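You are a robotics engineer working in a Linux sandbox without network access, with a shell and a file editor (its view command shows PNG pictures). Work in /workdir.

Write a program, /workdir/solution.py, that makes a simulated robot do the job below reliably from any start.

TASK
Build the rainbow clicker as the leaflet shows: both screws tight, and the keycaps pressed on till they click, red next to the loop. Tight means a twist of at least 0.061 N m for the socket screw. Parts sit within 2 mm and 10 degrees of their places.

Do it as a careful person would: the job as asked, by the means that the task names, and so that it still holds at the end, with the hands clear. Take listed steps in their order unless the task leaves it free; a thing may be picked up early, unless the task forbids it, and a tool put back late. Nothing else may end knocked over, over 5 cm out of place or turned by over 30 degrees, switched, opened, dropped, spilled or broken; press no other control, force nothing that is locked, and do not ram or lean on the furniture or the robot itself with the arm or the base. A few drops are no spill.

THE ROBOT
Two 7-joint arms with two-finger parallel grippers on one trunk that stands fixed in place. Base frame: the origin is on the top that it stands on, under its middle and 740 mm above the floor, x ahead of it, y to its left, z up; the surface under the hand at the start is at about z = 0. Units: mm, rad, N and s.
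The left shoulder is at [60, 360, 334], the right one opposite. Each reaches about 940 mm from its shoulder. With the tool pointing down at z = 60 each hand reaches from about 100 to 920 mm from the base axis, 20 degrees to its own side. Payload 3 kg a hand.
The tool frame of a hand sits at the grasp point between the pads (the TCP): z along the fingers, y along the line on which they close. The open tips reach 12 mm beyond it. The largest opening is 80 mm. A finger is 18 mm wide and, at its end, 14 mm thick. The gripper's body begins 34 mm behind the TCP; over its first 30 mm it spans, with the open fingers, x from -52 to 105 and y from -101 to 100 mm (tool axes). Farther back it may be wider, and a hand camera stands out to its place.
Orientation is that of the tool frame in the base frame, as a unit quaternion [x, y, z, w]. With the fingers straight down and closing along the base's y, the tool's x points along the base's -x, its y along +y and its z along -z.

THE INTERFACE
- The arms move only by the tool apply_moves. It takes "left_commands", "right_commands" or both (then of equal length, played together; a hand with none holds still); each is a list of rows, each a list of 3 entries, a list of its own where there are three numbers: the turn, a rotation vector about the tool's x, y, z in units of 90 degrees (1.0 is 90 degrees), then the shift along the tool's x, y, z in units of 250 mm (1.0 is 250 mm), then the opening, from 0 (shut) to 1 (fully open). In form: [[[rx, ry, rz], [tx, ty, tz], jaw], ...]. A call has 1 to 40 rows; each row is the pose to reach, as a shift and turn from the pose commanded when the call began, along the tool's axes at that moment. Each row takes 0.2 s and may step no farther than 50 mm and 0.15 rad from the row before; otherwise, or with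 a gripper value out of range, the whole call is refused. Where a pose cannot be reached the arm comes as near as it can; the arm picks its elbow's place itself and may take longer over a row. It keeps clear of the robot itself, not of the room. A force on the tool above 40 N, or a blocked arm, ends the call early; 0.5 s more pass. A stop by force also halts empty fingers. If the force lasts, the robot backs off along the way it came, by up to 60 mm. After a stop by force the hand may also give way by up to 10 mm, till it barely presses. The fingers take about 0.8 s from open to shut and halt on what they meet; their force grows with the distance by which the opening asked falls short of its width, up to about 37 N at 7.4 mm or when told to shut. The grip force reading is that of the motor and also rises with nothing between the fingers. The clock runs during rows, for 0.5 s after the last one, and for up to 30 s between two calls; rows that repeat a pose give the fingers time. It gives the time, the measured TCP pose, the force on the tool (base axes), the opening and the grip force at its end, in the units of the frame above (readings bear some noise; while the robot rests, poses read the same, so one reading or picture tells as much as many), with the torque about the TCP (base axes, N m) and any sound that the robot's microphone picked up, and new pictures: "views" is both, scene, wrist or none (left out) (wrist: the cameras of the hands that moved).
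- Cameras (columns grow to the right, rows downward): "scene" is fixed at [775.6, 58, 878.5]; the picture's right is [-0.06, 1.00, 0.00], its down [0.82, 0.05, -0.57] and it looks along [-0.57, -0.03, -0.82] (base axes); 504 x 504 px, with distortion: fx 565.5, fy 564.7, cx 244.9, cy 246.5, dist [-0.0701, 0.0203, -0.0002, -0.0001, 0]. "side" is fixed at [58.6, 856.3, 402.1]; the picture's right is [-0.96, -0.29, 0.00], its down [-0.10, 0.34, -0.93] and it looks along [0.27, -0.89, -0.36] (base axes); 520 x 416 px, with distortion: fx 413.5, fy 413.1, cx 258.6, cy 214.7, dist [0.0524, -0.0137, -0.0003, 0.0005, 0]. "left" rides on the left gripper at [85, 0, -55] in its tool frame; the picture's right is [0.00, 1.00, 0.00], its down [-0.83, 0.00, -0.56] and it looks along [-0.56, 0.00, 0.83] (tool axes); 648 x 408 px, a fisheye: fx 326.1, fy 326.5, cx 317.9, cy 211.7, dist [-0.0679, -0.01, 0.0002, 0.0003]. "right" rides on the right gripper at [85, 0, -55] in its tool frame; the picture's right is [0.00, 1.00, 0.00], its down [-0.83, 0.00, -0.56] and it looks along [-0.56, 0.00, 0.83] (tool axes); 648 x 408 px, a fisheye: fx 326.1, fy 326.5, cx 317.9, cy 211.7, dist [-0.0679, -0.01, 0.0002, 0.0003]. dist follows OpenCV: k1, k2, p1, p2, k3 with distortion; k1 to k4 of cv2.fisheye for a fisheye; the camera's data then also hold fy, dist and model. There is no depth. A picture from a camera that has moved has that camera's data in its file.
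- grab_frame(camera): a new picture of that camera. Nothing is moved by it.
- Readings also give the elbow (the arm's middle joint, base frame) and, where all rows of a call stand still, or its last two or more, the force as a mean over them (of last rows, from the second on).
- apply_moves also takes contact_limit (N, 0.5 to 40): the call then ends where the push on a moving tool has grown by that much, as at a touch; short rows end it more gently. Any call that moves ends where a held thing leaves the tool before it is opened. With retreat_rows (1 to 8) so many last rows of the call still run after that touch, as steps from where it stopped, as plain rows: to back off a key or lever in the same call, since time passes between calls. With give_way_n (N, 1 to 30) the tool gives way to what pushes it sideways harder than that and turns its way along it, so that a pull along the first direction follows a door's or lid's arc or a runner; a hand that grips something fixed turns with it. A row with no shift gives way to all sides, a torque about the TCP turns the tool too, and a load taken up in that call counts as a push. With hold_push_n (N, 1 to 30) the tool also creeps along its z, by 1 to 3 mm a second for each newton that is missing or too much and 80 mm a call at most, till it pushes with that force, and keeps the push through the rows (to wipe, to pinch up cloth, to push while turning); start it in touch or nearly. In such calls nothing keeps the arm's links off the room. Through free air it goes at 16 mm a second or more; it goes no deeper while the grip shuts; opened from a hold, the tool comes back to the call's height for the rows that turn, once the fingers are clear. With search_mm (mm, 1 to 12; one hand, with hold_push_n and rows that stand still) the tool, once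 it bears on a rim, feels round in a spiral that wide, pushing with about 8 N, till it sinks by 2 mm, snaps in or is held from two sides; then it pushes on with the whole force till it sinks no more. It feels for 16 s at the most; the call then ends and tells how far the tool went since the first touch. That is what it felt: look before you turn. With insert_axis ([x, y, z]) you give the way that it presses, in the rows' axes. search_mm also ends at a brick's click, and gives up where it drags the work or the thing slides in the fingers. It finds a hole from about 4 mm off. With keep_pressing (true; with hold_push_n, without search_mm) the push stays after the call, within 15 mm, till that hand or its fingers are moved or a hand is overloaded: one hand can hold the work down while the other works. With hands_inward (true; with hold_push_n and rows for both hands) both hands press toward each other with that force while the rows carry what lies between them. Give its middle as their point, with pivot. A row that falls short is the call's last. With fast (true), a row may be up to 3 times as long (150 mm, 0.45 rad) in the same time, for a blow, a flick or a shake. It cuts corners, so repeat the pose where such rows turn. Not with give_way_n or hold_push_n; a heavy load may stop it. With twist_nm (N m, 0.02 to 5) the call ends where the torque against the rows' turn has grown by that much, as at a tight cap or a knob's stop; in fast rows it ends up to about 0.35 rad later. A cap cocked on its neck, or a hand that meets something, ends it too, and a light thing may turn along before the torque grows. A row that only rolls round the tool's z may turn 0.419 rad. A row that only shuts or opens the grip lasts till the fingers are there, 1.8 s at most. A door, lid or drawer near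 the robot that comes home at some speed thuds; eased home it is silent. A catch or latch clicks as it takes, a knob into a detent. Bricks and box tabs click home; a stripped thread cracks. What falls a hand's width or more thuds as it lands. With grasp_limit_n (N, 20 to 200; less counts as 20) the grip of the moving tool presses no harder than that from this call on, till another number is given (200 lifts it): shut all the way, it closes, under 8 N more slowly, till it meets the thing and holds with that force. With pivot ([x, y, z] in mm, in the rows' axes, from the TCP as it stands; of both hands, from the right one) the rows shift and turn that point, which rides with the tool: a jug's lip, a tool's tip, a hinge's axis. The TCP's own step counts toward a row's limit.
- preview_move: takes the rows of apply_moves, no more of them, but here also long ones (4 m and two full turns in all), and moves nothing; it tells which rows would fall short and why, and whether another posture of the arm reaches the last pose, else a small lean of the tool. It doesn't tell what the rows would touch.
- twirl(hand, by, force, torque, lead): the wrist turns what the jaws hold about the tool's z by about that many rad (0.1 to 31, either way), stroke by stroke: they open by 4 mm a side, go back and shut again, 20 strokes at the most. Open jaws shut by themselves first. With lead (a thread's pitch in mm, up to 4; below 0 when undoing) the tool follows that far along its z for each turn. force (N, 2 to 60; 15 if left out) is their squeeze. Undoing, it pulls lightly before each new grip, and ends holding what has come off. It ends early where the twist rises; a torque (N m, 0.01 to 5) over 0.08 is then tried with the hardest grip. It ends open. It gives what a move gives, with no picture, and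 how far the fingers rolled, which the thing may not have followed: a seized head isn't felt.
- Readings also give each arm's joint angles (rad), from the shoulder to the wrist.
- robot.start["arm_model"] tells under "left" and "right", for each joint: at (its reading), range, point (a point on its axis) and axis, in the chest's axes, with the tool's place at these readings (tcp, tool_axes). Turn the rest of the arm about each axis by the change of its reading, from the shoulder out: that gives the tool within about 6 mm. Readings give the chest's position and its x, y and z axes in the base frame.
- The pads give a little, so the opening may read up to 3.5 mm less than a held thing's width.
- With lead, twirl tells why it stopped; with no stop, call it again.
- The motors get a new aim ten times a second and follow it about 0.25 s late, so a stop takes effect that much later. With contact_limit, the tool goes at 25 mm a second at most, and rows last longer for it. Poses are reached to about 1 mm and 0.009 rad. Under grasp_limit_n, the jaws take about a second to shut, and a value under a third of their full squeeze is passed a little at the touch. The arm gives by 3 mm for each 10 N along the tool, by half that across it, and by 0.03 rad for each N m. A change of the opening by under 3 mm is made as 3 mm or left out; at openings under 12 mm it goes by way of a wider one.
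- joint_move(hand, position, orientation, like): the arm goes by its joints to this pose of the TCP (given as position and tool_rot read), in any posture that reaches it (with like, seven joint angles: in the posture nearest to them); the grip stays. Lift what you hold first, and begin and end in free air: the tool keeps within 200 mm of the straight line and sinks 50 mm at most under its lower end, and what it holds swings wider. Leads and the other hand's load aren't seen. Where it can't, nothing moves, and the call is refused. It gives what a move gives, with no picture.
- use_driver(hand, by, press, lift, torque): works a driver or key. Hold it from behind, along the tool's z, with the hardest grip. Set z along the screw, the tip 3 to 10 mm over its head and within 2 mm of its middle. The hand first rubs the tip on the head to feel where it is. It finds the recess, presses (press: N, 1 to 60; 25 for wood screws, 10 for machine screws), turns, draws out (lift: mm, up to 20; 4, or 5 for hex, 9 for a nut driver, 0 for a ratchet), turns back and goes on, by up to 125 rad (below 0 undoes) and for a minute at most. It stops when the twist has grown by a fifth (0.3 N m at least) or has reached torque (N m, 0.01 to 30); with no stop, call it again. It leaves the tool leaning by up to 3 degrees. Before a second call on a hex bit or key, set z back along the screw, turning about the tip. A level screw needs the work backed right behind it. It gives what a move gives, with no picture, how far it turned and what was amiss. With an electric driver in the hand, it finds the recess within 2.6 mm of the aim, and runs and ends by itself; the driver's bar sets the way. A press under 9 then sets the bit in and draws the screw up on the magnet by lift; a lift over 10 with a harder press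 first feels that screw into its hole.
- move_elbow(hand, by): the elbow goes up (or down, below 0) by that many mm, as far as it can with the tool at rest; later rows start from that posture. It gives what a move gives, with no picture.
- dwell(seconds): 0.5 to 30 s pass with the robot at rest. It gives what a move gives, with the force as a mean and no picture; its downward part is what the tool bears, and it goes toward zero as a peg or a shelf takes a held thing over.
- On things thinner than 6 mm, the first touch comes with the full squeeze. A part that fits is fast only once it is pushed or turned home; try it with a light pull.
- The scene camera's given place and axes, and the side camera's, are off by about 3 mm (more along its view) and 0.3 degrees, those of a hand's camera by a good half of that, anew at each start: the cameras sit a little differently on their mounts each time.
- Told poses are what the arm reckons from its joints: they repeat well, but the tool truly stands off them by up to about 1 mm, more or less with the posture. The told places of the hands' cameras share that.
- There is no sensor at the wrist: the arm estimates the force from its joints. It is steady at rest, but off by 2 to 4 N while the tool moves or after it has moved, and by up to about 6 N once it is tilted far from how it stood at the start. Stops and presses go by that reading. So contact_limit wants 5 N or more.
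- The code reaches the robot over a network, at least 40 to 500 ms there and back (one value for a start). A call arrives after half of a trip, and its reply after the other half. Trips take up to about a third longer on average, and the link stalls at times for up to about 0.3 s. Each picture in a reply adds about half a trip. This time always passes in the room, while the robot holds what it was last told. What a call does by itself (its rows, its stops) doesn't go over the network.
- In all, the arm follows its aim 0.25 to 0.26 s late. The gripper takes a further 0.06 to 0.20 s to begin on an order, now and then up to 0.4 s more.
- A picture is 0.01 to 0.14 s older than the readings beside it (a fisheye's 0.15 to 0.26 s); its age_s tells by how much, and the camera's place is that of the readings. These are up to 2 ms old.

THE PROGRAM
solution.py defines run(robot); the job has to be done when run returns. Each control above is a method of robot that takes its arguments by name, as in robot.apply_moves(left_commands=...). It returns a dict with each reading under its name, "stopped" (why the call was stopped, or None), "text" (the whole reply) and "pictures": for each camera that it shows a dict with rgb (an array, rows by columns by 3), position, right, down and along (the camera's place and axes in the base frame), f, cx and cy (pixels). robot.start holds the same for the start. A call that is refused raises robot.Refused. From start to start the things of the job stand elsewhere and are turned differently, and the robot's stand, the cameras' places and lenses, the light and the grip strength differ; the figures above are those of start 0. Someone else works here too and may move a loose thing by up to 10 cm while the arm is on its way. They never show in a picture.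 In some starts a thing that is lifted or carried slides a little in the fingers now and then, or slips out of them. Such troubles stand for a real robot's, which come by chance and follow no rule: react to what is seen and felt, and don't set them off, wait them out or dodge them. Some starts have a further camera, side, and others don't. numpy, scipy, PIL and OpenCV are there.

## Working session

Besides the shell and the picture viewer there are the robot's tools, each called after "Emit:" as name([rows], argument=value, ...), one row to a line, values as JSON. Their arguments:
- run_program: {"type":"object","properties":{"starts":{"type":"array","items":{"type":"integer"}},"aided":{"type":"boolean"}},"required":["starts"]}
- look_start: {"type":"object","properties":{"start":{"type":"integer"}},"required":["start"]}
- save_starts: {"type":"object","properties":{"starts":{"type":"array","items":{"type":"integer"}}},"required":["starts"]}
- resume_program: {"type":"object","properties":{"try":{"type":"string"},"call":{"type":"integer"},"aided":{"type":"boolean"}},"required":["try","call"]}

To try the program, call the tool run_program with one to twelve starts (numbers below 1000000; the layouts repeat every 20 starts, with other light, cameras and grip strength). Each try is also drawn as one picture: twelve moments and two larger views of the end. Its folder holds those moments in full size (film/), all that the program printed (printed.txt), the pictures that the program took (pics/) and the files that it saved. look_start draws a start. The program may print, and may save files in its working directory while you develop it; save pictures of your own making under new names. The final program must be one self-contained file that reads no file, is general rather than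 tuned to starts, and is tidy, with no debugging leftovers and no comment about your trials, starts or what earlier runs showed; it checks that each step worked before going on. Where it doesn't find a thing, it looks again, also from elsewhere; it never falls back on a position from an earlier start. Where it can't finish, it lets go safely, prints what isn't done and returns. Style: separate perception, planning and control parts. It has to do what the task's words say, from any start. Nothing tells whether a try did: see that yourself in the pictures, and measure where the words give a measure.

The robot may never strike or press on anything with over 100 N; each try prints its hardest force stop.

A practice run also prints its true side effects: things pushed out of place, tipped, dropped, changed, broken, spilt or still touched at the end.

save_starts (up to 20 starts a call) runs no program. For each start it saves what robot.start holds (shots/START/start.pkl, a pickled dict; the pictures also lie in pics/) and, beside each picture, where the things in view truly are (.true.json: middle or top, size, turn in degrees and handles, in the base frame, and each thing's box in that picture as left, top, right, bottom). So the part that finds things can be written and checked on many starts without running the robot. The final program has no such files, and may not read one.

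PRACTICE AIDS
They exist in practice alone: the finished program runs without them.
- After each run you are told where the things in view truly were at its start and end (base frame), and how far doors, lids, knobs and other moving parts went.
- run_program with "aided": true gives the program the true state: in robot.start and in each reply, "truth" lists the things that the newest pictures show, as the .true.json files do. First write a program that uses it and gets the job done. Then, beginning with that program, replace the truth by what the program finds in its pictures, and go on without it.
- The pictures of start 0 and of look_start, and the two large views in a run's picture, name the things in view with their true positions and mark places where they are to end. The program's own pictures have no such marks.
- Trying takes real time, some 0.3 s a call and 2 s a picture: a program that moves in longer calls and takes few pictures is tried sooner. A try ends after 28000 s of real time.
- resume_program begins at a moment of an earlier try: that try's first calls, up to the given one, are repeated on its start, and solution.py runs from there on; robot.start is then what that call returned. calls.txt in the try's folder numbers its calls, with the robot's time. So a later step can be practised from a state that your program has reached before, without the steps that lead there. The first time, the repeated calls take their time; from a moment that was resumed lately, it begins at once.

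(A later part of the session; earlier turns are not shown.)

View /workdir/pics/a.png

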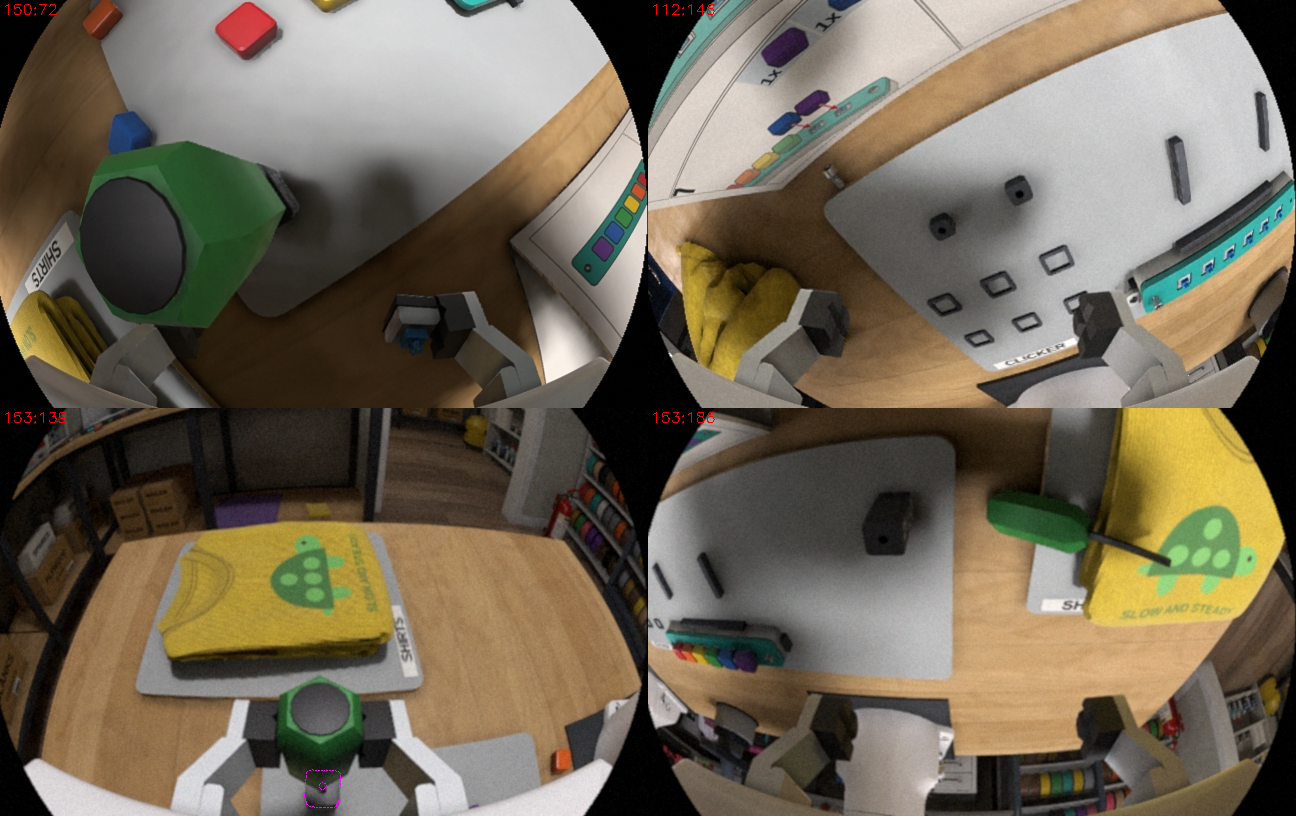

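```bash
cd /workdir && wc -l src/*.py && cat src/8_steps.py
```

```text
   161 src/0_geometry.py
   355 src/1_perception.py
   149 src/2_scene.py
   317 src/3_parts.py
   500 src/4_planning.py
   298 src/5_handling.py
   300 src/6_control.py
   205 src/7_job.py
   515 src/8_steps.py
  2800 total
# ======================================================================================
# The job: taking parts and putting them down
# ======================================================================================

# Where to try, in this order, round a place at which something does not go in.
PROBES = np.vstack([np.zeros(3), ring(1, 0, 4)[[0, 2, 1, 3]], ring(2, 0, 2), square(2, 0)])


class Handler(Scout):
    """Takes parts, measures how they sit in the fingers, and puts them down."""

    def __init__(self, robot):
        super().__init__(robot)
        self.fees = {kind: {(hand, kind.holds[0]): 0 for hand in HANDS} for kind in [*STOCK, DRIVER]}

    @property
    def loaded(self):
        """The arm that holds a part, if any."""
        return next((arm for arm in self.arms.values() if arm.load), None)

    def holds(self, kind):
        return self.loaded is not None and self.loaded.load.kind is kind

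    def fetch(self, kind, tasks):
        """Takes a part in the hold that its tasks need, laying it down on the way if it lies badly."""
        fees = self.fees[kind] = self.handling.fees(kind, tasks)
        arm = self.loaded
        if arm:
            fee = self.handling.least_cost(tasks(arm.hand, arm.load))
            if arm.load.chances > 0 and fee < min(fees.values(), default=np.inf) + 50:
                return arm
            self.put_down(arm)
        if not fees:
            raise NoWay(f"neither hand can bring the {kind.name} to its place")
        for _ in range(5):
            part = self.locate(kind)
            if self.seize(part) or (self.examine_neighbours(part) and self.seize(part)):
                part.chances = 2
                return self.loaded
            if part.ready and kind not in STOCK:
                raise NoWay(f"found no way to take the {kind.name}")
            self.shift(part)
        raise Setback(f"cannot get the {kind.name} to lie well")

    def seize(self, part):
        """Takes a part in its final hold, if it lies well for that."""
        grasps = self.handling.final_grasps(part, self.fees[part.kind]) if part.ready else []
        try:
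            way = self.pilot.take(grasps, f"take the {part.kind.name}", 110 if part.kind in STOCK else np.inf)
        except NoWay:
            return False
        self.pick(part, *way)
        return True

    def shift(self, part):
        """Takes a part in any hold and puts it down where it lies better. If that is hard, makes room for it."""
        grasps, part.backing = self.handling.interim_grasps(part), 0.7 * part.backing
        others = {replace(option, cost=option.cost + 130): other for other in self.world.neighbours(part)
                  if other.measured for option in itertools.islice(self.handling.interim_grasps(other), 10)}
        for _ in range(4):
            try:
                option, arm = self.pilot.take([*itertools.islice(grasps, 30), *others], f"get at the {part.kind.name}")
            except NoWay:
                continue
            self.pick(others.get(option, part), option, arm)
            return self.put_down(arm)
        if self.world.floor(part.place) > self.world.table and norm(from_base(part.place)) < 102:
            return self.shove_mat(part.place)
        raise NoWay(f"cannot get at the {part.kind.name}")

    def shove_mat(self, place):
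        """Pushes a place on the mat away from an arm's base, once the parts in the mat's way are laid aside."""
        if self.loaded:
            self.put_down(self.loaded)
        for part in self.world.beyond_mat():
            if part in self.world.parts and (part.backing > 0.6 or not part.measured) and self.examine(part):
                self.shift(part)
        option, arm = self.pilot.take(self.handling.shoves(place), "push the mat")
        _, start, end = option.poses
        arm.settle(start, tolerance=1)
        self.shaken = True
        arm.nudge(end.p - start.p, pace=3, contact_limit=22)
        arm.nudge(0.2 * (start.p - end.p))
        arm.nudge(UP * 35)
        self.find_case_again()
        self.first_views = self.survey(stray=False)

    def pick(self, part, option, arm):
        kind, (above, grasp) = part.kind, option.poses
        view = arm.look()
        seen, score = refit([view], kind, part.pose)
        if view.sees(part.place) and score < 0:
            self.handling.failures.append(grasp)
            raise Setback(f"the {kind.name} is no longer where it was")
        if part.ready and grasp.R[2, 2] < -0.97 and kind not in (SCREW, DRIVER) and score > kind.convincing / 2:
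            above, grasp, part.pose = (seen @ part.pose.inverse @ pose for pose in (above, grasp, part.pose))
        arm.move(above)
        arm.settle(grasp)
        if part.ready and arm.pose.p[2] > grasp.p[2] + 2.5:
            raise Bump(f"the fingers do not get down to the {kind.name}")
        if kind is SCREW and part.flat:
            arm.press(2.5)
            part.pose = part.pose.shifted(UP * np.clip(arm.lowest - self.world.floor(part.place), -1.5, 1.5))
            arm.nudge(0.5 * UP)
        arm.grip(0.0)
        part.backing, part.measured, part.flat, part.chances = 2.0, False, False, 0
        if not 2.5 < arm.width < option.opening - 3:
            self.handling.failures.append(grasp)
            part.backing = self.trust(kind, part.place)
            self.dead_ends.append((kind, part.place))
            for neighbour in self.world.neighbours(part):
                neighbour.measured = False
            raise Setback(f"missed the {kind.name}")
        arm.load, part.held = part, squeezed(kind, arm.pose.inverse @ part.pose)
        arm.move(above, reach=10)
        if kind is DRIVER:  # its tip has to clear the holder however far it slides in the fingers
            arm.nudge(UP * 30, pace=10)

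    def put_down(self, arm):
        """Frees a hand: the screwdriver goes back in its holder, the plate on its rest, the others on a free spot."""
        part = arm.load
        if part.kind is DRIVER:
            with suppress(NoWay, BadHold):
                return self.stow(arm)
        if part.kind is TOP_PLATE:
            options = self.handling.homings(arm.hand, part)
        else:
            options = self.handling.releases(arm.hand, part, round(arm.width), self.fees[part.kind])
        option, _ = self.pilot.take(options, f"lay the {part.kind.name} down")
        arm.settle(option.poses[1].shifted(3 * UP), tolerance=1.5)
        arm.press(4)
        self.handling.failures.append(option.poses[1])
        self.let_go(arm)

    def stow(self, arm):
        """Stands the screwdriver in its holder."""
        driver, holder = arm.load, self.world.holder
        option, _ = self.pilot.take(self.handling.homings(arm.hand, driver), "reach the holder")
        view = arm.look()
        self.measure_hold(driver, [view])
        seen = align([view], HOLDER, sweep([view], HOLDER, holder, 9), LEVEL)
        if edge_share([view], HOLDER, seen) > 0.55:
            holder = seen
        home = Pose(holder.p, option.poses[1].R @ driver.held.R)
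        self.feel_in(arm, home.shifted(UP * 10) @ driver.held.inverse, depth=HOLDER_HEIGHT - 6, spread=1.5)
        arm.press(12)
        self.let_go(arm, rise=50)
        driver.pose, driver.flat = home, True

    def let_go(self, arm, rise=28.0):
        part, arm.load = arm.load, None
        part.pose, part.held = arm.pose @ part.held, None
        arm.grip(max(arm.width + 9, 16))
        arm.nudge(UP * rise)
        part.clicked, arm.clicked = arm.clicked and part.kind in CAPS, False
        return part

    def measure_hold(self, part, views):
        """Measures a held part in the last of some views, and rules it out of them all."""
        kind, pose = part.kind, fit_hold(views[-1], part.kind, part.held)
        if pose is None:
            raise BadHold(f"the {kind.name} has slid in the fingers")
        part.held = views[-1].tool.inverse @ pose
        for view in views:
            view.cover(kind.boxes(view.tool @ part.held, 0.5))

    def feel_in(self, arm, tool, depth, spread):
        """Lowers the held part by `depth` into its seat, trying a little aside where it meets the rim."""
        mouth = tool.p[2] + depth
        for offset in spread * PROBES:
            arm.settle(tool.shifted(tool.levelled().R @ offset + UP * (depth + 1.5)))
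            for level in sorted({mouth - min(depth, 3), tool.p[2]}, reverse=True):
                arm.press(arm.pose.p[2] - level + 1)
                if arm.pose.p[2] > level + 1.4:
                    break
            else:
                return
            arm.nudge(UP * (mouth + 2 - arm.pose.p[2]))
        self.handling.failures.append(tool)
        raise Setback(f"the {arm.load.kind.name} does not go in")

    def recover(self, setback):
        """Gets the hands off the table after a setback, and takes note of what they have lost or run into."""
        arm, bumped = self.loaded, isinstance(setback, Bump) and self.loop_side is not None
        if bumped:
            self.handling.failures += self.pilot.latest[:2]
        if arm:
            arm.grip(0.0)
        if arm and arm.width < 2:
            part = self.let_go(arm, rise=15)
            part.pose = part.kind.standing(part.pose, self.world.floor(part.place))
            self.shaken |= part.kind not in STOCK
            return
        self.shaken |= bumped
        if arm:
            if arm.load.chances > 0 and isinstance(setback, NoWay):
                self.handling.handicaps[arm.hand] += 100
            arm.load.chances -= 2 if isinstance(setback, (BadHold, NoWay)) else 1
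            arm.nudge(UP * 15)
            return
        for arm in self.arms.values():
            if arm.pose.p[2] < 150:
                if arm.opening == 0:
                    arm.grip(max(arm.width + 8, 14))
                arm.nudge(UP * 30)
        if isinstance(setback, NoWay) and self.pilot:
            with suppress(Setback):
                self.pilot.park()


# ======================================================================================
# The job: the steps of the leaflet
# ======================================================================================

# Heights above the top of the case.
SWITCH_SEAT, CAP_SEAT = -5.0, 11.0
LOOSE_SCREW, TIGHT_SCREW = -0.3, -4.5
SOCKET_DEPTH = 3.5
DRIVEN_TIP = TIGHT_SCREW + 16.8 - SOCKET_DEPTH
# The least twist that the arm can tell from its own friction, well above what makes a screw tight (N m).
FIRM_TWIST = 0.25


class Job(Handler):
    """Builds the clicker step by step, checking each step."""

    def measure_case(self, views):
        case = fit_case(views, clicker_shape(self.world.parts, self.world.surface), self.world.case)
        if case is None or apart(case, self.world.case) > 3:
            self.shaken = True
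            raise Setback("the case is not where it was")
        self.world.move_case(case)

    def aim(self, arm, tasks, asides=(0,)):
        """Brings the held part over its task and measures both there; gives the tool's poses for the task."""
        part, hold = arm.load, arm.load.held
        option, _ = self.pilot.take(tasks(arm.hand, part), f"bring the {part.kind.name} to its place")
        seats = [self.world.case.inverse @ pose @ part.held for pose in option.poses[1:]]
        views = []
        for aside in asides:
            if aside:
                arm.move(option.poses[0] @ Pose([0, aside, 0]))
            views.append(arm.look())
        self.measure_hold(part, views)
        if norm(part.held.p - hold.p) > 20:
            raise BadHold(f"the {part.kind.name} has swung in the fingers")
        self.measure_case(views)
        return [self.world.case @ seat @ part.held.inverse for seat in seats]

    def sits(self, views, kind, seat):
        """Whether the views show a part of this kind in a seat."""
        pose = self.world.case @ seat
        if kind is SCREW:
            return screw_lean(views, self.world.case, seat) is not None
        if kind is TOP_PLATE:
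            seen, score = refit(views, kind, pose)
        else:
            shape = Shape(standing_out(kind, BASE, self.world.surface - seat.p[2]), pitch=kind.shape.pitch)
            seen = align(views, shape, pose, LEVEL)
            score = agreement(views, shape, seen)[0]
        return score > 0.7 * kind.convincing and norm(seen.p - pose.p) < 2

    def confirm(self, part, seat, views):
        """Checks by its click or by eye, from up to four sides, that a part sits in a seat, and takes note of it."""
        while not (part.clicked or views and self.sits(views[-1:], part.kind, seat)):
            if len(views) == 4:
                return False
            views.append(self.view(self.handling.looks(part.place, views, [part]), f"the {part.kind.name}"))
        part.seat, part.pose = seat, self.world.case @ seat
        self.note(part.kind, [])
        return True

    def build_in(self, insert, seat, kind):
        """Puts a part in a seat. A small one that was lost over the seat may sit in it already."""
        for part in self.world.loose(kind) if kind in STOCK else ():
            over = not part.measured and norm((part.pose.p - self.world.case(seat.p))[:2]) < 8
            if over and self.confirm(part, seat, []):
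                return
        arm = insert(kind, seat)
        if not self.confirm(self.let_go(arm), seat, [arm.look()]):
            raise Setback(f"the {kind.name} does not sit in its place")

    def make_way(self):
        """Slides the mat a little away from the robot if an arm's base leaves no room to turn a screw."""
        for x in SCREW_HOLES:
            for _ in range(5):
                fees = self.handling.fees(DRIVER, partial(self.handling.strokes, [x, 0, DRIVEN_TIP]))
                place = self.world.case([x, 0, 0])
                if min(fees.values(), default=np.inf) < 110 or not any(self.handling.shoves(place)):
                    break
                try:
                    self.shove_mat(place)
                except NoWay as setback:
                    self.recover(setback)

    def insert_switch(self, kind, seat):
        tasks = partial(self.handling.placings, seat, 28)
        arm = self.fetch(kind, tasks)
        self.feel_in(arm, *self.aim(arm, tasks), depth=5, spread=1.2)
        return arm

    def insert_plate(self, kind, seat):
        tasks = partial(self.handling.placings, seat, 26)
        arm = self.fetch(kind, tasks)
        tool, = self.aim(arm, tasks, (-45, 45))
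        arm.move(tool.shifted(UP * 20))
        self.feel_in(arm, tool, depth=5, spread=1.2)
        return arm

    def insert_screw(self, kind, seat):
        """Sets a screw's tip in its hole in the plate, through which it drops when let go."""
        tasks = partial(self.handling.placings, raised(seat, PLATE_SEAT), 12)
        arm = self.fetch(kind, tasks)
        tool, = self.aim(arm, tasks, (10,))
        arm.move(tool.shifted(UP * 12))
        self.feel_in(arm, tool.shifted(-UP * 3), depth=3, spread=0.7)
        return arm

    def insert_cap(self, kind, seat):
        """Sets a keycap on its stem, feeling for that if the cap stands high, and presses it down."""
        tasks = partial(self.handling.placings, seat, 24)
        arm = self.fetch(kind, tasks)
        tool, = self.aim(arm, tasks)
        arm.settle(tool.shifted(UP * 5))
        arm.press(5.5)
        if arm.pose.p[2] > tool.p[2] + 1.6 and not arm.clicked:
            arm.feel_round()
        arm.press_till_click()
        return arm

    def straighten(self, screw, lean):
        """Pinches the head of a screw that is caught aslant in its hole, so that it drops in."""
        options = [replace(option, cost=option.cost - 60 * abs(option.poses[0].R[:, 1] @ unit(lean)))
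                   for option in self.handling.touches(screw.pose(UP * 12.5), HANDS, 22.0)]
        option, arm = self.pilot.take(options, "straighten the screw")
        arm.settle(option.poses[1])
        arm.grip(0.0)
        arm.grip(18.0)
        arm.nudge(UP * 25)

    def fit_screw(self, x):
        """Sets a screw in its hole, unless one is there, and sees to it that it stands straight."""
        seat = Pose([x, 0, LOOSE_SCREW])
        if not self.world.seated(SCREW, x):
            self.build_in(self.insert_screw, seat, SCREW)
        screw, = self.world.seated(SCREW, x)
        for pinches in range(3):
            views = []
            for _ in range(2):
                views.append(self.view(self.handling.looks(screw.place, views, [screw]), "the screw"))
            self.measure_case(views)
            lean = screw_lean(views, self.world.case, seat)
            if lean is not None and norm(lean) < 2.2:
                screw.measured = True
                return
            if lean is None or pinches == 2:
                break
            self.straighten(screw, lean)
        screw.seat, screw.measured = None, lean is not None
        raise Setback("the screw does not stand in its hole")

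    def measure_tip(self, arm, tool, spot):
        """Sets the driver's tip down on a spot of the plate to feel its height, then measures it there by eye."""
        driver = arm.load
        arm.settle(tool.shifted(spot + UP * 9 - tool(driver.held.p)), tolerance=2)
        for _ in range(3):
            height = arm.pose.p[2]
            arm.press(6.5)
            if height - arm.pose.p[2] < 5:
                break
        tip = along_sight(arm.pose(driver.held.p), arm.pose(CAMERA_PLACE), spot[2])
        driver.held = swung(driver.held, arm.pose.inverse(tip))
        arm.nudge(UP * 3.5)
        view = arm.look()
        driver.held = swung(driver.held, view.tool.inverse(fit_tip(view, view.tool @ driver.held)))
        view.cover(DRIVER.boxes(view.tool @ driver.held, 0.5))
        arm.nudge(UP * 13)
        self.measure_case([view])

    def stroke(self, arm, start, angle):
        """Sets the driver in, turns it and comes back. Gives the tip's height and whether the screw stood firm."""
        tip = arm.load.held.p
        arm.settle(start, tolerance=0.4)
        arm.nudge(-UP * 7, pace=2.5)
        if start.p[2] - arm.pose.p[2] > 6.6:
            raise Setback("the key misses the screw")
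        firm = (arm.spin(tip, strides(0, angle, 0.28), twist_nm=FIRM_TWIST)
                and arm.spin(tip, strides(0, 0.5, 0.1), twist_nm=FIRM_TWIST))
        height = self.world.case.inverse(arm.pose(tip))[2]
        # A key that is wedged in its socket lifts the work with it; a wiggle lets that drop.
        back = [0, 0] + firm * [-0.06, -0.12, -0.18, -0.09, 0, 0.06, 0.12, 0]
        back += list(strides(0, -arm.turned_from(start), 0.42))
        arm.spin(tip, back, rises=np.minimum(3.5 * np.arange(1, len(back) + 1), 7))
        return height, firm

    def tighten(self, x):
        """Turns a screw till it is down and has stood firm against two strokes."""
        tasks = partial(self.handling.strokes, [x, 0, DRIVEN_TIP])
        if self.loaded and self.loaded.load.chances <= 0:
            self.put_down(self.loaded)
        if not any(part.measured for part in self.world.seated(SCREW, x)) and not self.holds(DRIVER):
            self.fit_screw(x)
        screw, = self.world.seated(SCREW, x)
        arm = self.fetch(DRIVER, tasks)
        screw.measured = False
        poses = self.aim(arm, tasks)
        sixths, socket = len(poses) - 1, self.world.case.inverse @ poses[0] @ arm.load.held
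        self.measure_tip(arm, poses[0], self.world.case([x - 13 * np.sign(x), 0, PLATE_SEAT]))
        tool = self.world.case @ socket @ arm.load.held.inverse
        arm.move(tool.shifted(UP * 14))
        lowest, firm, misses = [DRIVEN_TIP + LOOSE_SCREW - TIGHT_SCREW], 0, 0
        while firm < 2:
            start = tool.shifted(0.8 * PROBES[misses % 5] + UP * (lowest[-1] + 5 - DRIVEN_TIP))
            height, stood = self.stroke(arm, start, stroke_angle(sixths))
            misses += height > lowest[-1] + 1.5
            lowest.append(np.clip(height, DRIVEN_TIP, lowest[-1]))
            firm += stood and height < DRIVEN_TIP + 2.5
            if firm < 2 and len(lowest) > 28 // sixths and lowest[-28 // sixths] - lowest[-1] < 0.3:
                self.handling.failures.append(tool)
                raise Setback("the screw does not turn")
        screw.seat = Pose([x, 0, TIGHT_SCREW])
        arm.load.chances = 2
        arm.nudge(UP * 20)

    def return_driver(self):
        if self.loaded:
            self.put_down(self.loaded)
        for _ in range(3):
            driver = self.locate(DRIVER)
            if driver.ready:
                return
            self.shift(driver)
        raise Setback("the screwdriver does not stay in its holder")

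    def fit_cap(self, kind):
        """Presses a keycap on; if it has not clicked while it was held, once more with the fingertips."""
        if not self.world.seated(kind):
            self.build_in(self.insert_cap, Pose([-self.loop_side * POCKETS[CAPS.index(kind)], 0, CAP_SEAT]), kind)
        cap, = self.world.seated(kind)
        if not cap.clicked:
            top = cap.pose(2 * kind.middle)
            option, arm = self.pilot.take(self.handling.touches(top, HANDS, 4.0), f"press the {kind.name}")
            arm.settle(option.poses[1].shifted(UP * 4), tolerance=1)
            arm.press(4)
            arm.press_till_click()
            arm.nudge(UP * 25)
            cap.clicked, arm.clicked = arm.clicked, False
        if not cap.clicked:
            cap.seat, cap.measured, cap.flat = None, True, True
            raise Setback(f"the {kind.name} does not click")

    def steps(self):
        yield "finding the kit", self.learn_table
        yield "making room for the screwdriver", self.make_way
        for number, x in enumerate(POCKETS, 1):
            yield f"switch {number}", partial(self.build_in, self.insert_switch, Pose([x, 0, SWITCH_SEAT]), SWITCH)
        yield "the top plate", partial(self.build_in, self.insert_plate, Pose(UP * PLATE_SEAT), TOP_PLATE)
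        for number, x in enumerate(SCREW_HOLES, 1):
            yield f"screw {number}", partial(self.fit_screw, x)
        for number, x in enumerate(SCREW_HOLES, 1):
            yield f"tightening screw {number}", partial(self.tighten, x)
        yield "putting the screwdriver back", self.return_driver
        for kind in CAPS:
            yield f"the {kind.name}", partial(self.fit_cap, kind)
        yield "checking that the screwdriver still stands", self.return_driver

    def attempt(self, step, patience=14):
        """Does a step, trying anew after each setback as long as the patience lasts."""
        if self.handling:
            self.handling.handicaps = dict.fromkeys(HANDS, 0)
        while True:
            try:
                if self.shaken:
                    self.find_case_again()
                return step()
            except Setback as setback:
                self.recover(setback)
                patience -= setback.weight
                if patience <= 0:
                    raise

    def withdraw(self):
        """Puts down whatever is still held and takes the hands clear."""
        if self.loaded:
            self.put_down(self.loaded)
        if self.pilot:
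            self.pilot.park()

    def abandon(self):
        """Lowers whatever is still held till it touches something, and lets go of it there."""
        arm = self.loaded
        if arm:
            lowest = min(arm.lowest, (arm.pose @ arm.load.held)(arm.load.kind.corners)[:, 2].min())
            arm.nudge(UP * (self.world.table - lowest), pace=15, contact_limit=7)
            self.let_go(arm, rise=80)

    def build(self):
        steps = list(self.steps())
        try:
            while steps:
                self.attempt(steps[0][1])
                steps.pop(0)
            print("The clicker is built.")
        except Setback as setback:
            print(f"Gave up: {setback}. Not done: {', '.join(name for name, _ in steps)}.")
        try:
            self.shaken = False
            self.attempt(self.withdraw, patience=6)
        except Setback as setback:
            print(f"The hands are not parked: {setback}.")
            self.abandon()


def run(robot):
    Job(robot).build()
```

```bash
cd /workdir && cat src/7_job.py
```

```text
# ======================================================================================
# The job: finding things
# ======================================================================================

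# Camera places (for the left hand) and tilts from which the whole table is seen.
SURVEY = [(400, 400, 380, 34), (270, 300, 370, 42), (270, 150, 370, 48), (400, 110, 380, 32)]
# The hand's yaws and tilts for seeing the case from all round.
KIT_LOOKS = np.array([(0, 0), (-80, 10), (0, 40), (90, 0), (170, 10)]) * DEG
# How much more than convincing the fit of a dull part has to be as long as there are other places to look.
CAUTION = 0.07


class Scout:
    """Takes the cameras round the table and keeps the model of the room up to date."""

    def __init__(self, robot):
        self.arms = {hand: Arm(robot, hand) for hand in HANDS}
        chest = Pose(robot.start["chest position"], turn(turn_vector(np.transpose(robot.start["chest axes"]))))
        self.chains = {hand: Chain(robot.start["arm_model"][hand], chest) for hand in HANDS}
        self.world = self.handling = self.pilot = self.loop_side = None
        self.first_views, self.dead_ends, self.surveys = [], [], 0
        self.shaken = False  # whether the mat may have slid

    def survey_poses(self, hand, stray=False):
        """The poses of a survey. Stray ones look from somewhat elsewhere each time."""
        aside = stray * leaning(2.4 * self.surveys)[:, 0]
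        for x, y, z, tilt in SURVEY:
            axes = tool_axes(0.3 * aside[1], tilt * DEG)
            yield Pose([x, y * SIDE[hand], z] + 30 * aside - axes @ CAMERA_PLACE, axes)

    def first_survey(self):
        for arm in self.arms.values():
            above = raised(arm.pose, 345)
            arm.follow([between(arm.pose, above), between(above, parking(arm.hand))])
        self.first_views = []
        for hand in ("left", "right"):
            for pose in self.survey_poses(hand, self.surveys > 0):
                self.arms[hand].move(pose)
                self.first_views.append(self.arms[hand].look())
            if hand == "left":
                self.arms[hand].move(parking(hand))
        self.surveys += 1
        return list(self.first_views)

    def survey(self, stray):
        views = []
        for hand in sorted(HANDS, key=lambda hand: hand != self.pilot.active):
            for pose in self.survey_poses(hand, stray):
                with suppress(NoWay):
                    views.append(self.view([Option(0, hand, [pose], 80.0)], "the table"))
        self.surveys += 1
        return views

    def view(self, options, what):
        _, arm = self.pilot.take(options, f"see {what}")
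        view = arm.look()
        if arm.load:
            view.cover(arm.load.kind.boxes(view.tool @ arm.load.held, 2))
        return view

    def kit_views(self, hand, looks):
        views = []
        for yaw, tilt in looks:
            with suppress(NoWay):
                views.append(self.view(self.handling.overviews(hand, -SIDE[hand] * yaw, tilt), "the kit"))
        return views

    def fit_kit(self, views, plate, case, height_slack):
        """Measures the kit and the cameras; gives the kit's frame and the top plate's pose."""
        (plate, case), mounts = calibrate(views, [PLATE, case_shape()], [plate, case], height_slack)
        kit = Pose([*case.p[:2], (case.p[2] - CASE_HEIGHT + plate.p[2] - PLATE_REST[2]) / 2], leaning(case.yaw))
        for hand, arm in self.arms.items():
            own = [view for view in views if view.hand == hand]
            arm.mount, arm.gains = mounts[hand], arm.gains * white_balance(own, kit)
            for view in own:
                arm.corrected(view)
        return kit, Pose([*plate.p[:2], kit.p[2] + PLATE_REST[2]], plate.R)

    def furnish(self, world, plate, views, active):
        """Takes up a new model of the room, with the parts that the views show."""
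        world.parts = [Part(TOP_PLATE, plate, measured=True, flat=True)]
        planner = Planner(self.chains, world)
        self.world, self.handling, self.pilot = world, Handling(planner), Pilot(self.arms, planner, active)
        for kind in STOCK:
            self.note(kind, sightings(views, kind, world))

    def feel_case(self, hand):
        """How much higher than it looks a hand feels the top of the case to be."""
        option, arm = self.pilot.take(self.handling.touches(self.world.case.p, [hand], 12.0), "touch the case")
        arm.settle(option.poses[1].shifted(UP * 3), tolerance=1)
        arm.press(6)
        error = arm.lowest - self.world.case.p[2]
        arm.nudge(UP * 25)
        return error

    def learn_table(self):
        views = self.first_survey()
        plate = spot_plate(views, 18)
        if plate is None:
            raise Setback("cannot find the kit")
        plate = search(views, PLATE, [plate], lattice(*[np.arange(-4, 5)] * 2, np.arange(-8, 9, 2)))[0]
        kit, plate = self.fit_kit(views, plate, plate @ Pose(UP * CASE_HEIGHT - PLATE_REST), 50)
        scenery = find_leaflet(views, kit), find_cloths(views, kit)
        self.furnish(World(kit, *scenery), plate, views, "right")
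        for hand in ("right", "left"):
            views += self.kit_views(hand, KIT_LOOKS)
        kit, plate = self.fit_kit(views, plate, self.world.case, 50)
        self.world.move_kit(kit)
        self.world.move_case(kit.shifted(UP * CASE_HEIGHT))
        errors = []
        for hand in ("left", "right"):
            with suppress(NoWay):
                errors.append(self.feel_case(hand))
        rise = UP * np.mean([error for error in errors if abs(error) < 2.8] or [0])
        kit, plate = self.fit_kit(views, plate.shifted(rise), self.world.case.shifted(rise), 0.02)
        self.furnish(World(kit, *scenery), plate, views, self.pilot.active)
        self.loop_side = loop_side(views, self.world.case)

    def find_case_again(self):
        views, shape = [], clicker_shape(self.world.parts, self.world.surface)
        for looks, span in ((KIT_LOOKS[:3], 45), (KIT_LOOKS[3:], 110)):
            views += self.kit_views(self.pilot.active or "left", looks)
            case = views and fit_case(views, shape, self.world.case, span)
            if case:
                self.shaken = False
                return self.world.move_case(case)
        raise Lost("cannot find the case")

    def trust(self, kind, place):
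        """What is left of the trust in a place after the times that no such part was to be had there."""
        return 0.6 ** sum(other is kind and norm(place - at) < 20 for other, at in self.dead_ends)

    def note(self, kind, seen):
        """Takes the likeliest of the sightings and of the known loose parts of a kind as its parts."""
        parts = self.world.loose(kind)
        for place, backing in seen:
            if all(norm((place - part.place)[:2]) > 14 for part in parts):
                parts.append(Part(kind, kind.posed(place, np.eye(3)), backing * self.trust(kind, place)))
        others = [part for part in self.world.parts if part not in parts]
        missing = STOCK.get(kind, 1) - sum(part.kind is kind for part in others)
        spare = 2 if missing and kind in (SWITCH, SCREW) else 0
        self.world.parts = others + sorted(parts, key=lambda part: -part.backing)[:missing + spare]

    def leads(self, kind):
        """Sightings to follow up in turn, each time with less caution: those noted, then those of fresh surveys."""
        yield [], CAUTION
        for stray, caution in ((False, CAUTION), (True, CAUTION / 2), (True, 0)):
            views = self.survey(stray)
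            yield sightings(views, kind, self.world, tight=True, before=self.first_views), caution
            yield sightings(views, kind, self.world, tight=stray), caution

    def locate(self, kind):
        """Finds a loose part of a kind and measures how it lies. The screwdriver is first looked for in its holder."""
        for seen, caution in self.leads(kind):
            if kind is DRIVER and not any(part.flat for part in self.world.loose(kind)):
                self.world.parts.append(Part(kind, self.world.holder, 3.0, flat=True))
            for _ in range(3 if seen else 6):
                if seen:
                    self.note(kind, seen)
                part = max(self.world.loose(kind), key=lambda part: part.backing, default=None)
                if part and self.examine(part, caution):
                    self.note(kind, [])
                    return part
        raise Lost(f"cannot find the {kind.name}")

    def examine(self, part, caution=CAUTION):
        """Looks at a part from close by. If it is not there, notes what is to be seen round about."""
        kind, place, views, near = part.kind, part.place, [], []
        enough = kind.convincing + (0 if kind in CAPS else caution)
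        while len(views) < 4:
            views.append(self.view(self.handling.looks(place, views, [part]), f"the {kind.name}"))
            if len(views) < (2 if kind.faces else 3):
                continue
            (pose, score), flat = refit(views, kind, part.pose) if part.flat else (None, 0), True
            if score > enough:
                break
            seen = sightings(views[-2:], kind, self.world, place, 70, tight=True)
            near = [at for at, _ in seen if norm((at - place)[:2]) < 30] or near
            if near:
                pose, score, flat = fit_part(views, kind, min(near, key=lambda at: norm(at - place)), self.world)
            if score < kind.convincing / 2 or (flat and score > kind.convincing + 0.1):
                break
        known = self.world.seated(kind) + [other for other in self.world.loose(kind) if other.measured]
        if score > enough and all(other is part or norm(pose(kind.middle) - other.place) > 6 for other in known):
            part.backing = part.backing if part.measured else max(part.backing, 1.0)
            part.pose, part.flat, part.measured = pose, flat, True
            self.world.make_room(part.place)
            return True
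        self.dead_ends.append((kind, place))
        self.handling.failures += [view.tool for view in views]
        self.world.parts.remove(part)
        seen = sightings(views[-2:], kind, self.world, place, 140, tight=kind not in CAPS)
        self.note(kind, [(at, 0.8 * backing) for at, backing in seen if backing > 0.35])
        return False

    def examine_neighbours(self, part):
        """Measures the parts round a part that are known only roughly; tells whether there were any."""
        rough = [other for other in self.world.neighbours(part) if not other.measured]
        for other in rough:
            if other in self.world.parts:
                with suppress(NoWay):
                    self.examine(other)
        return bool(rough)
```

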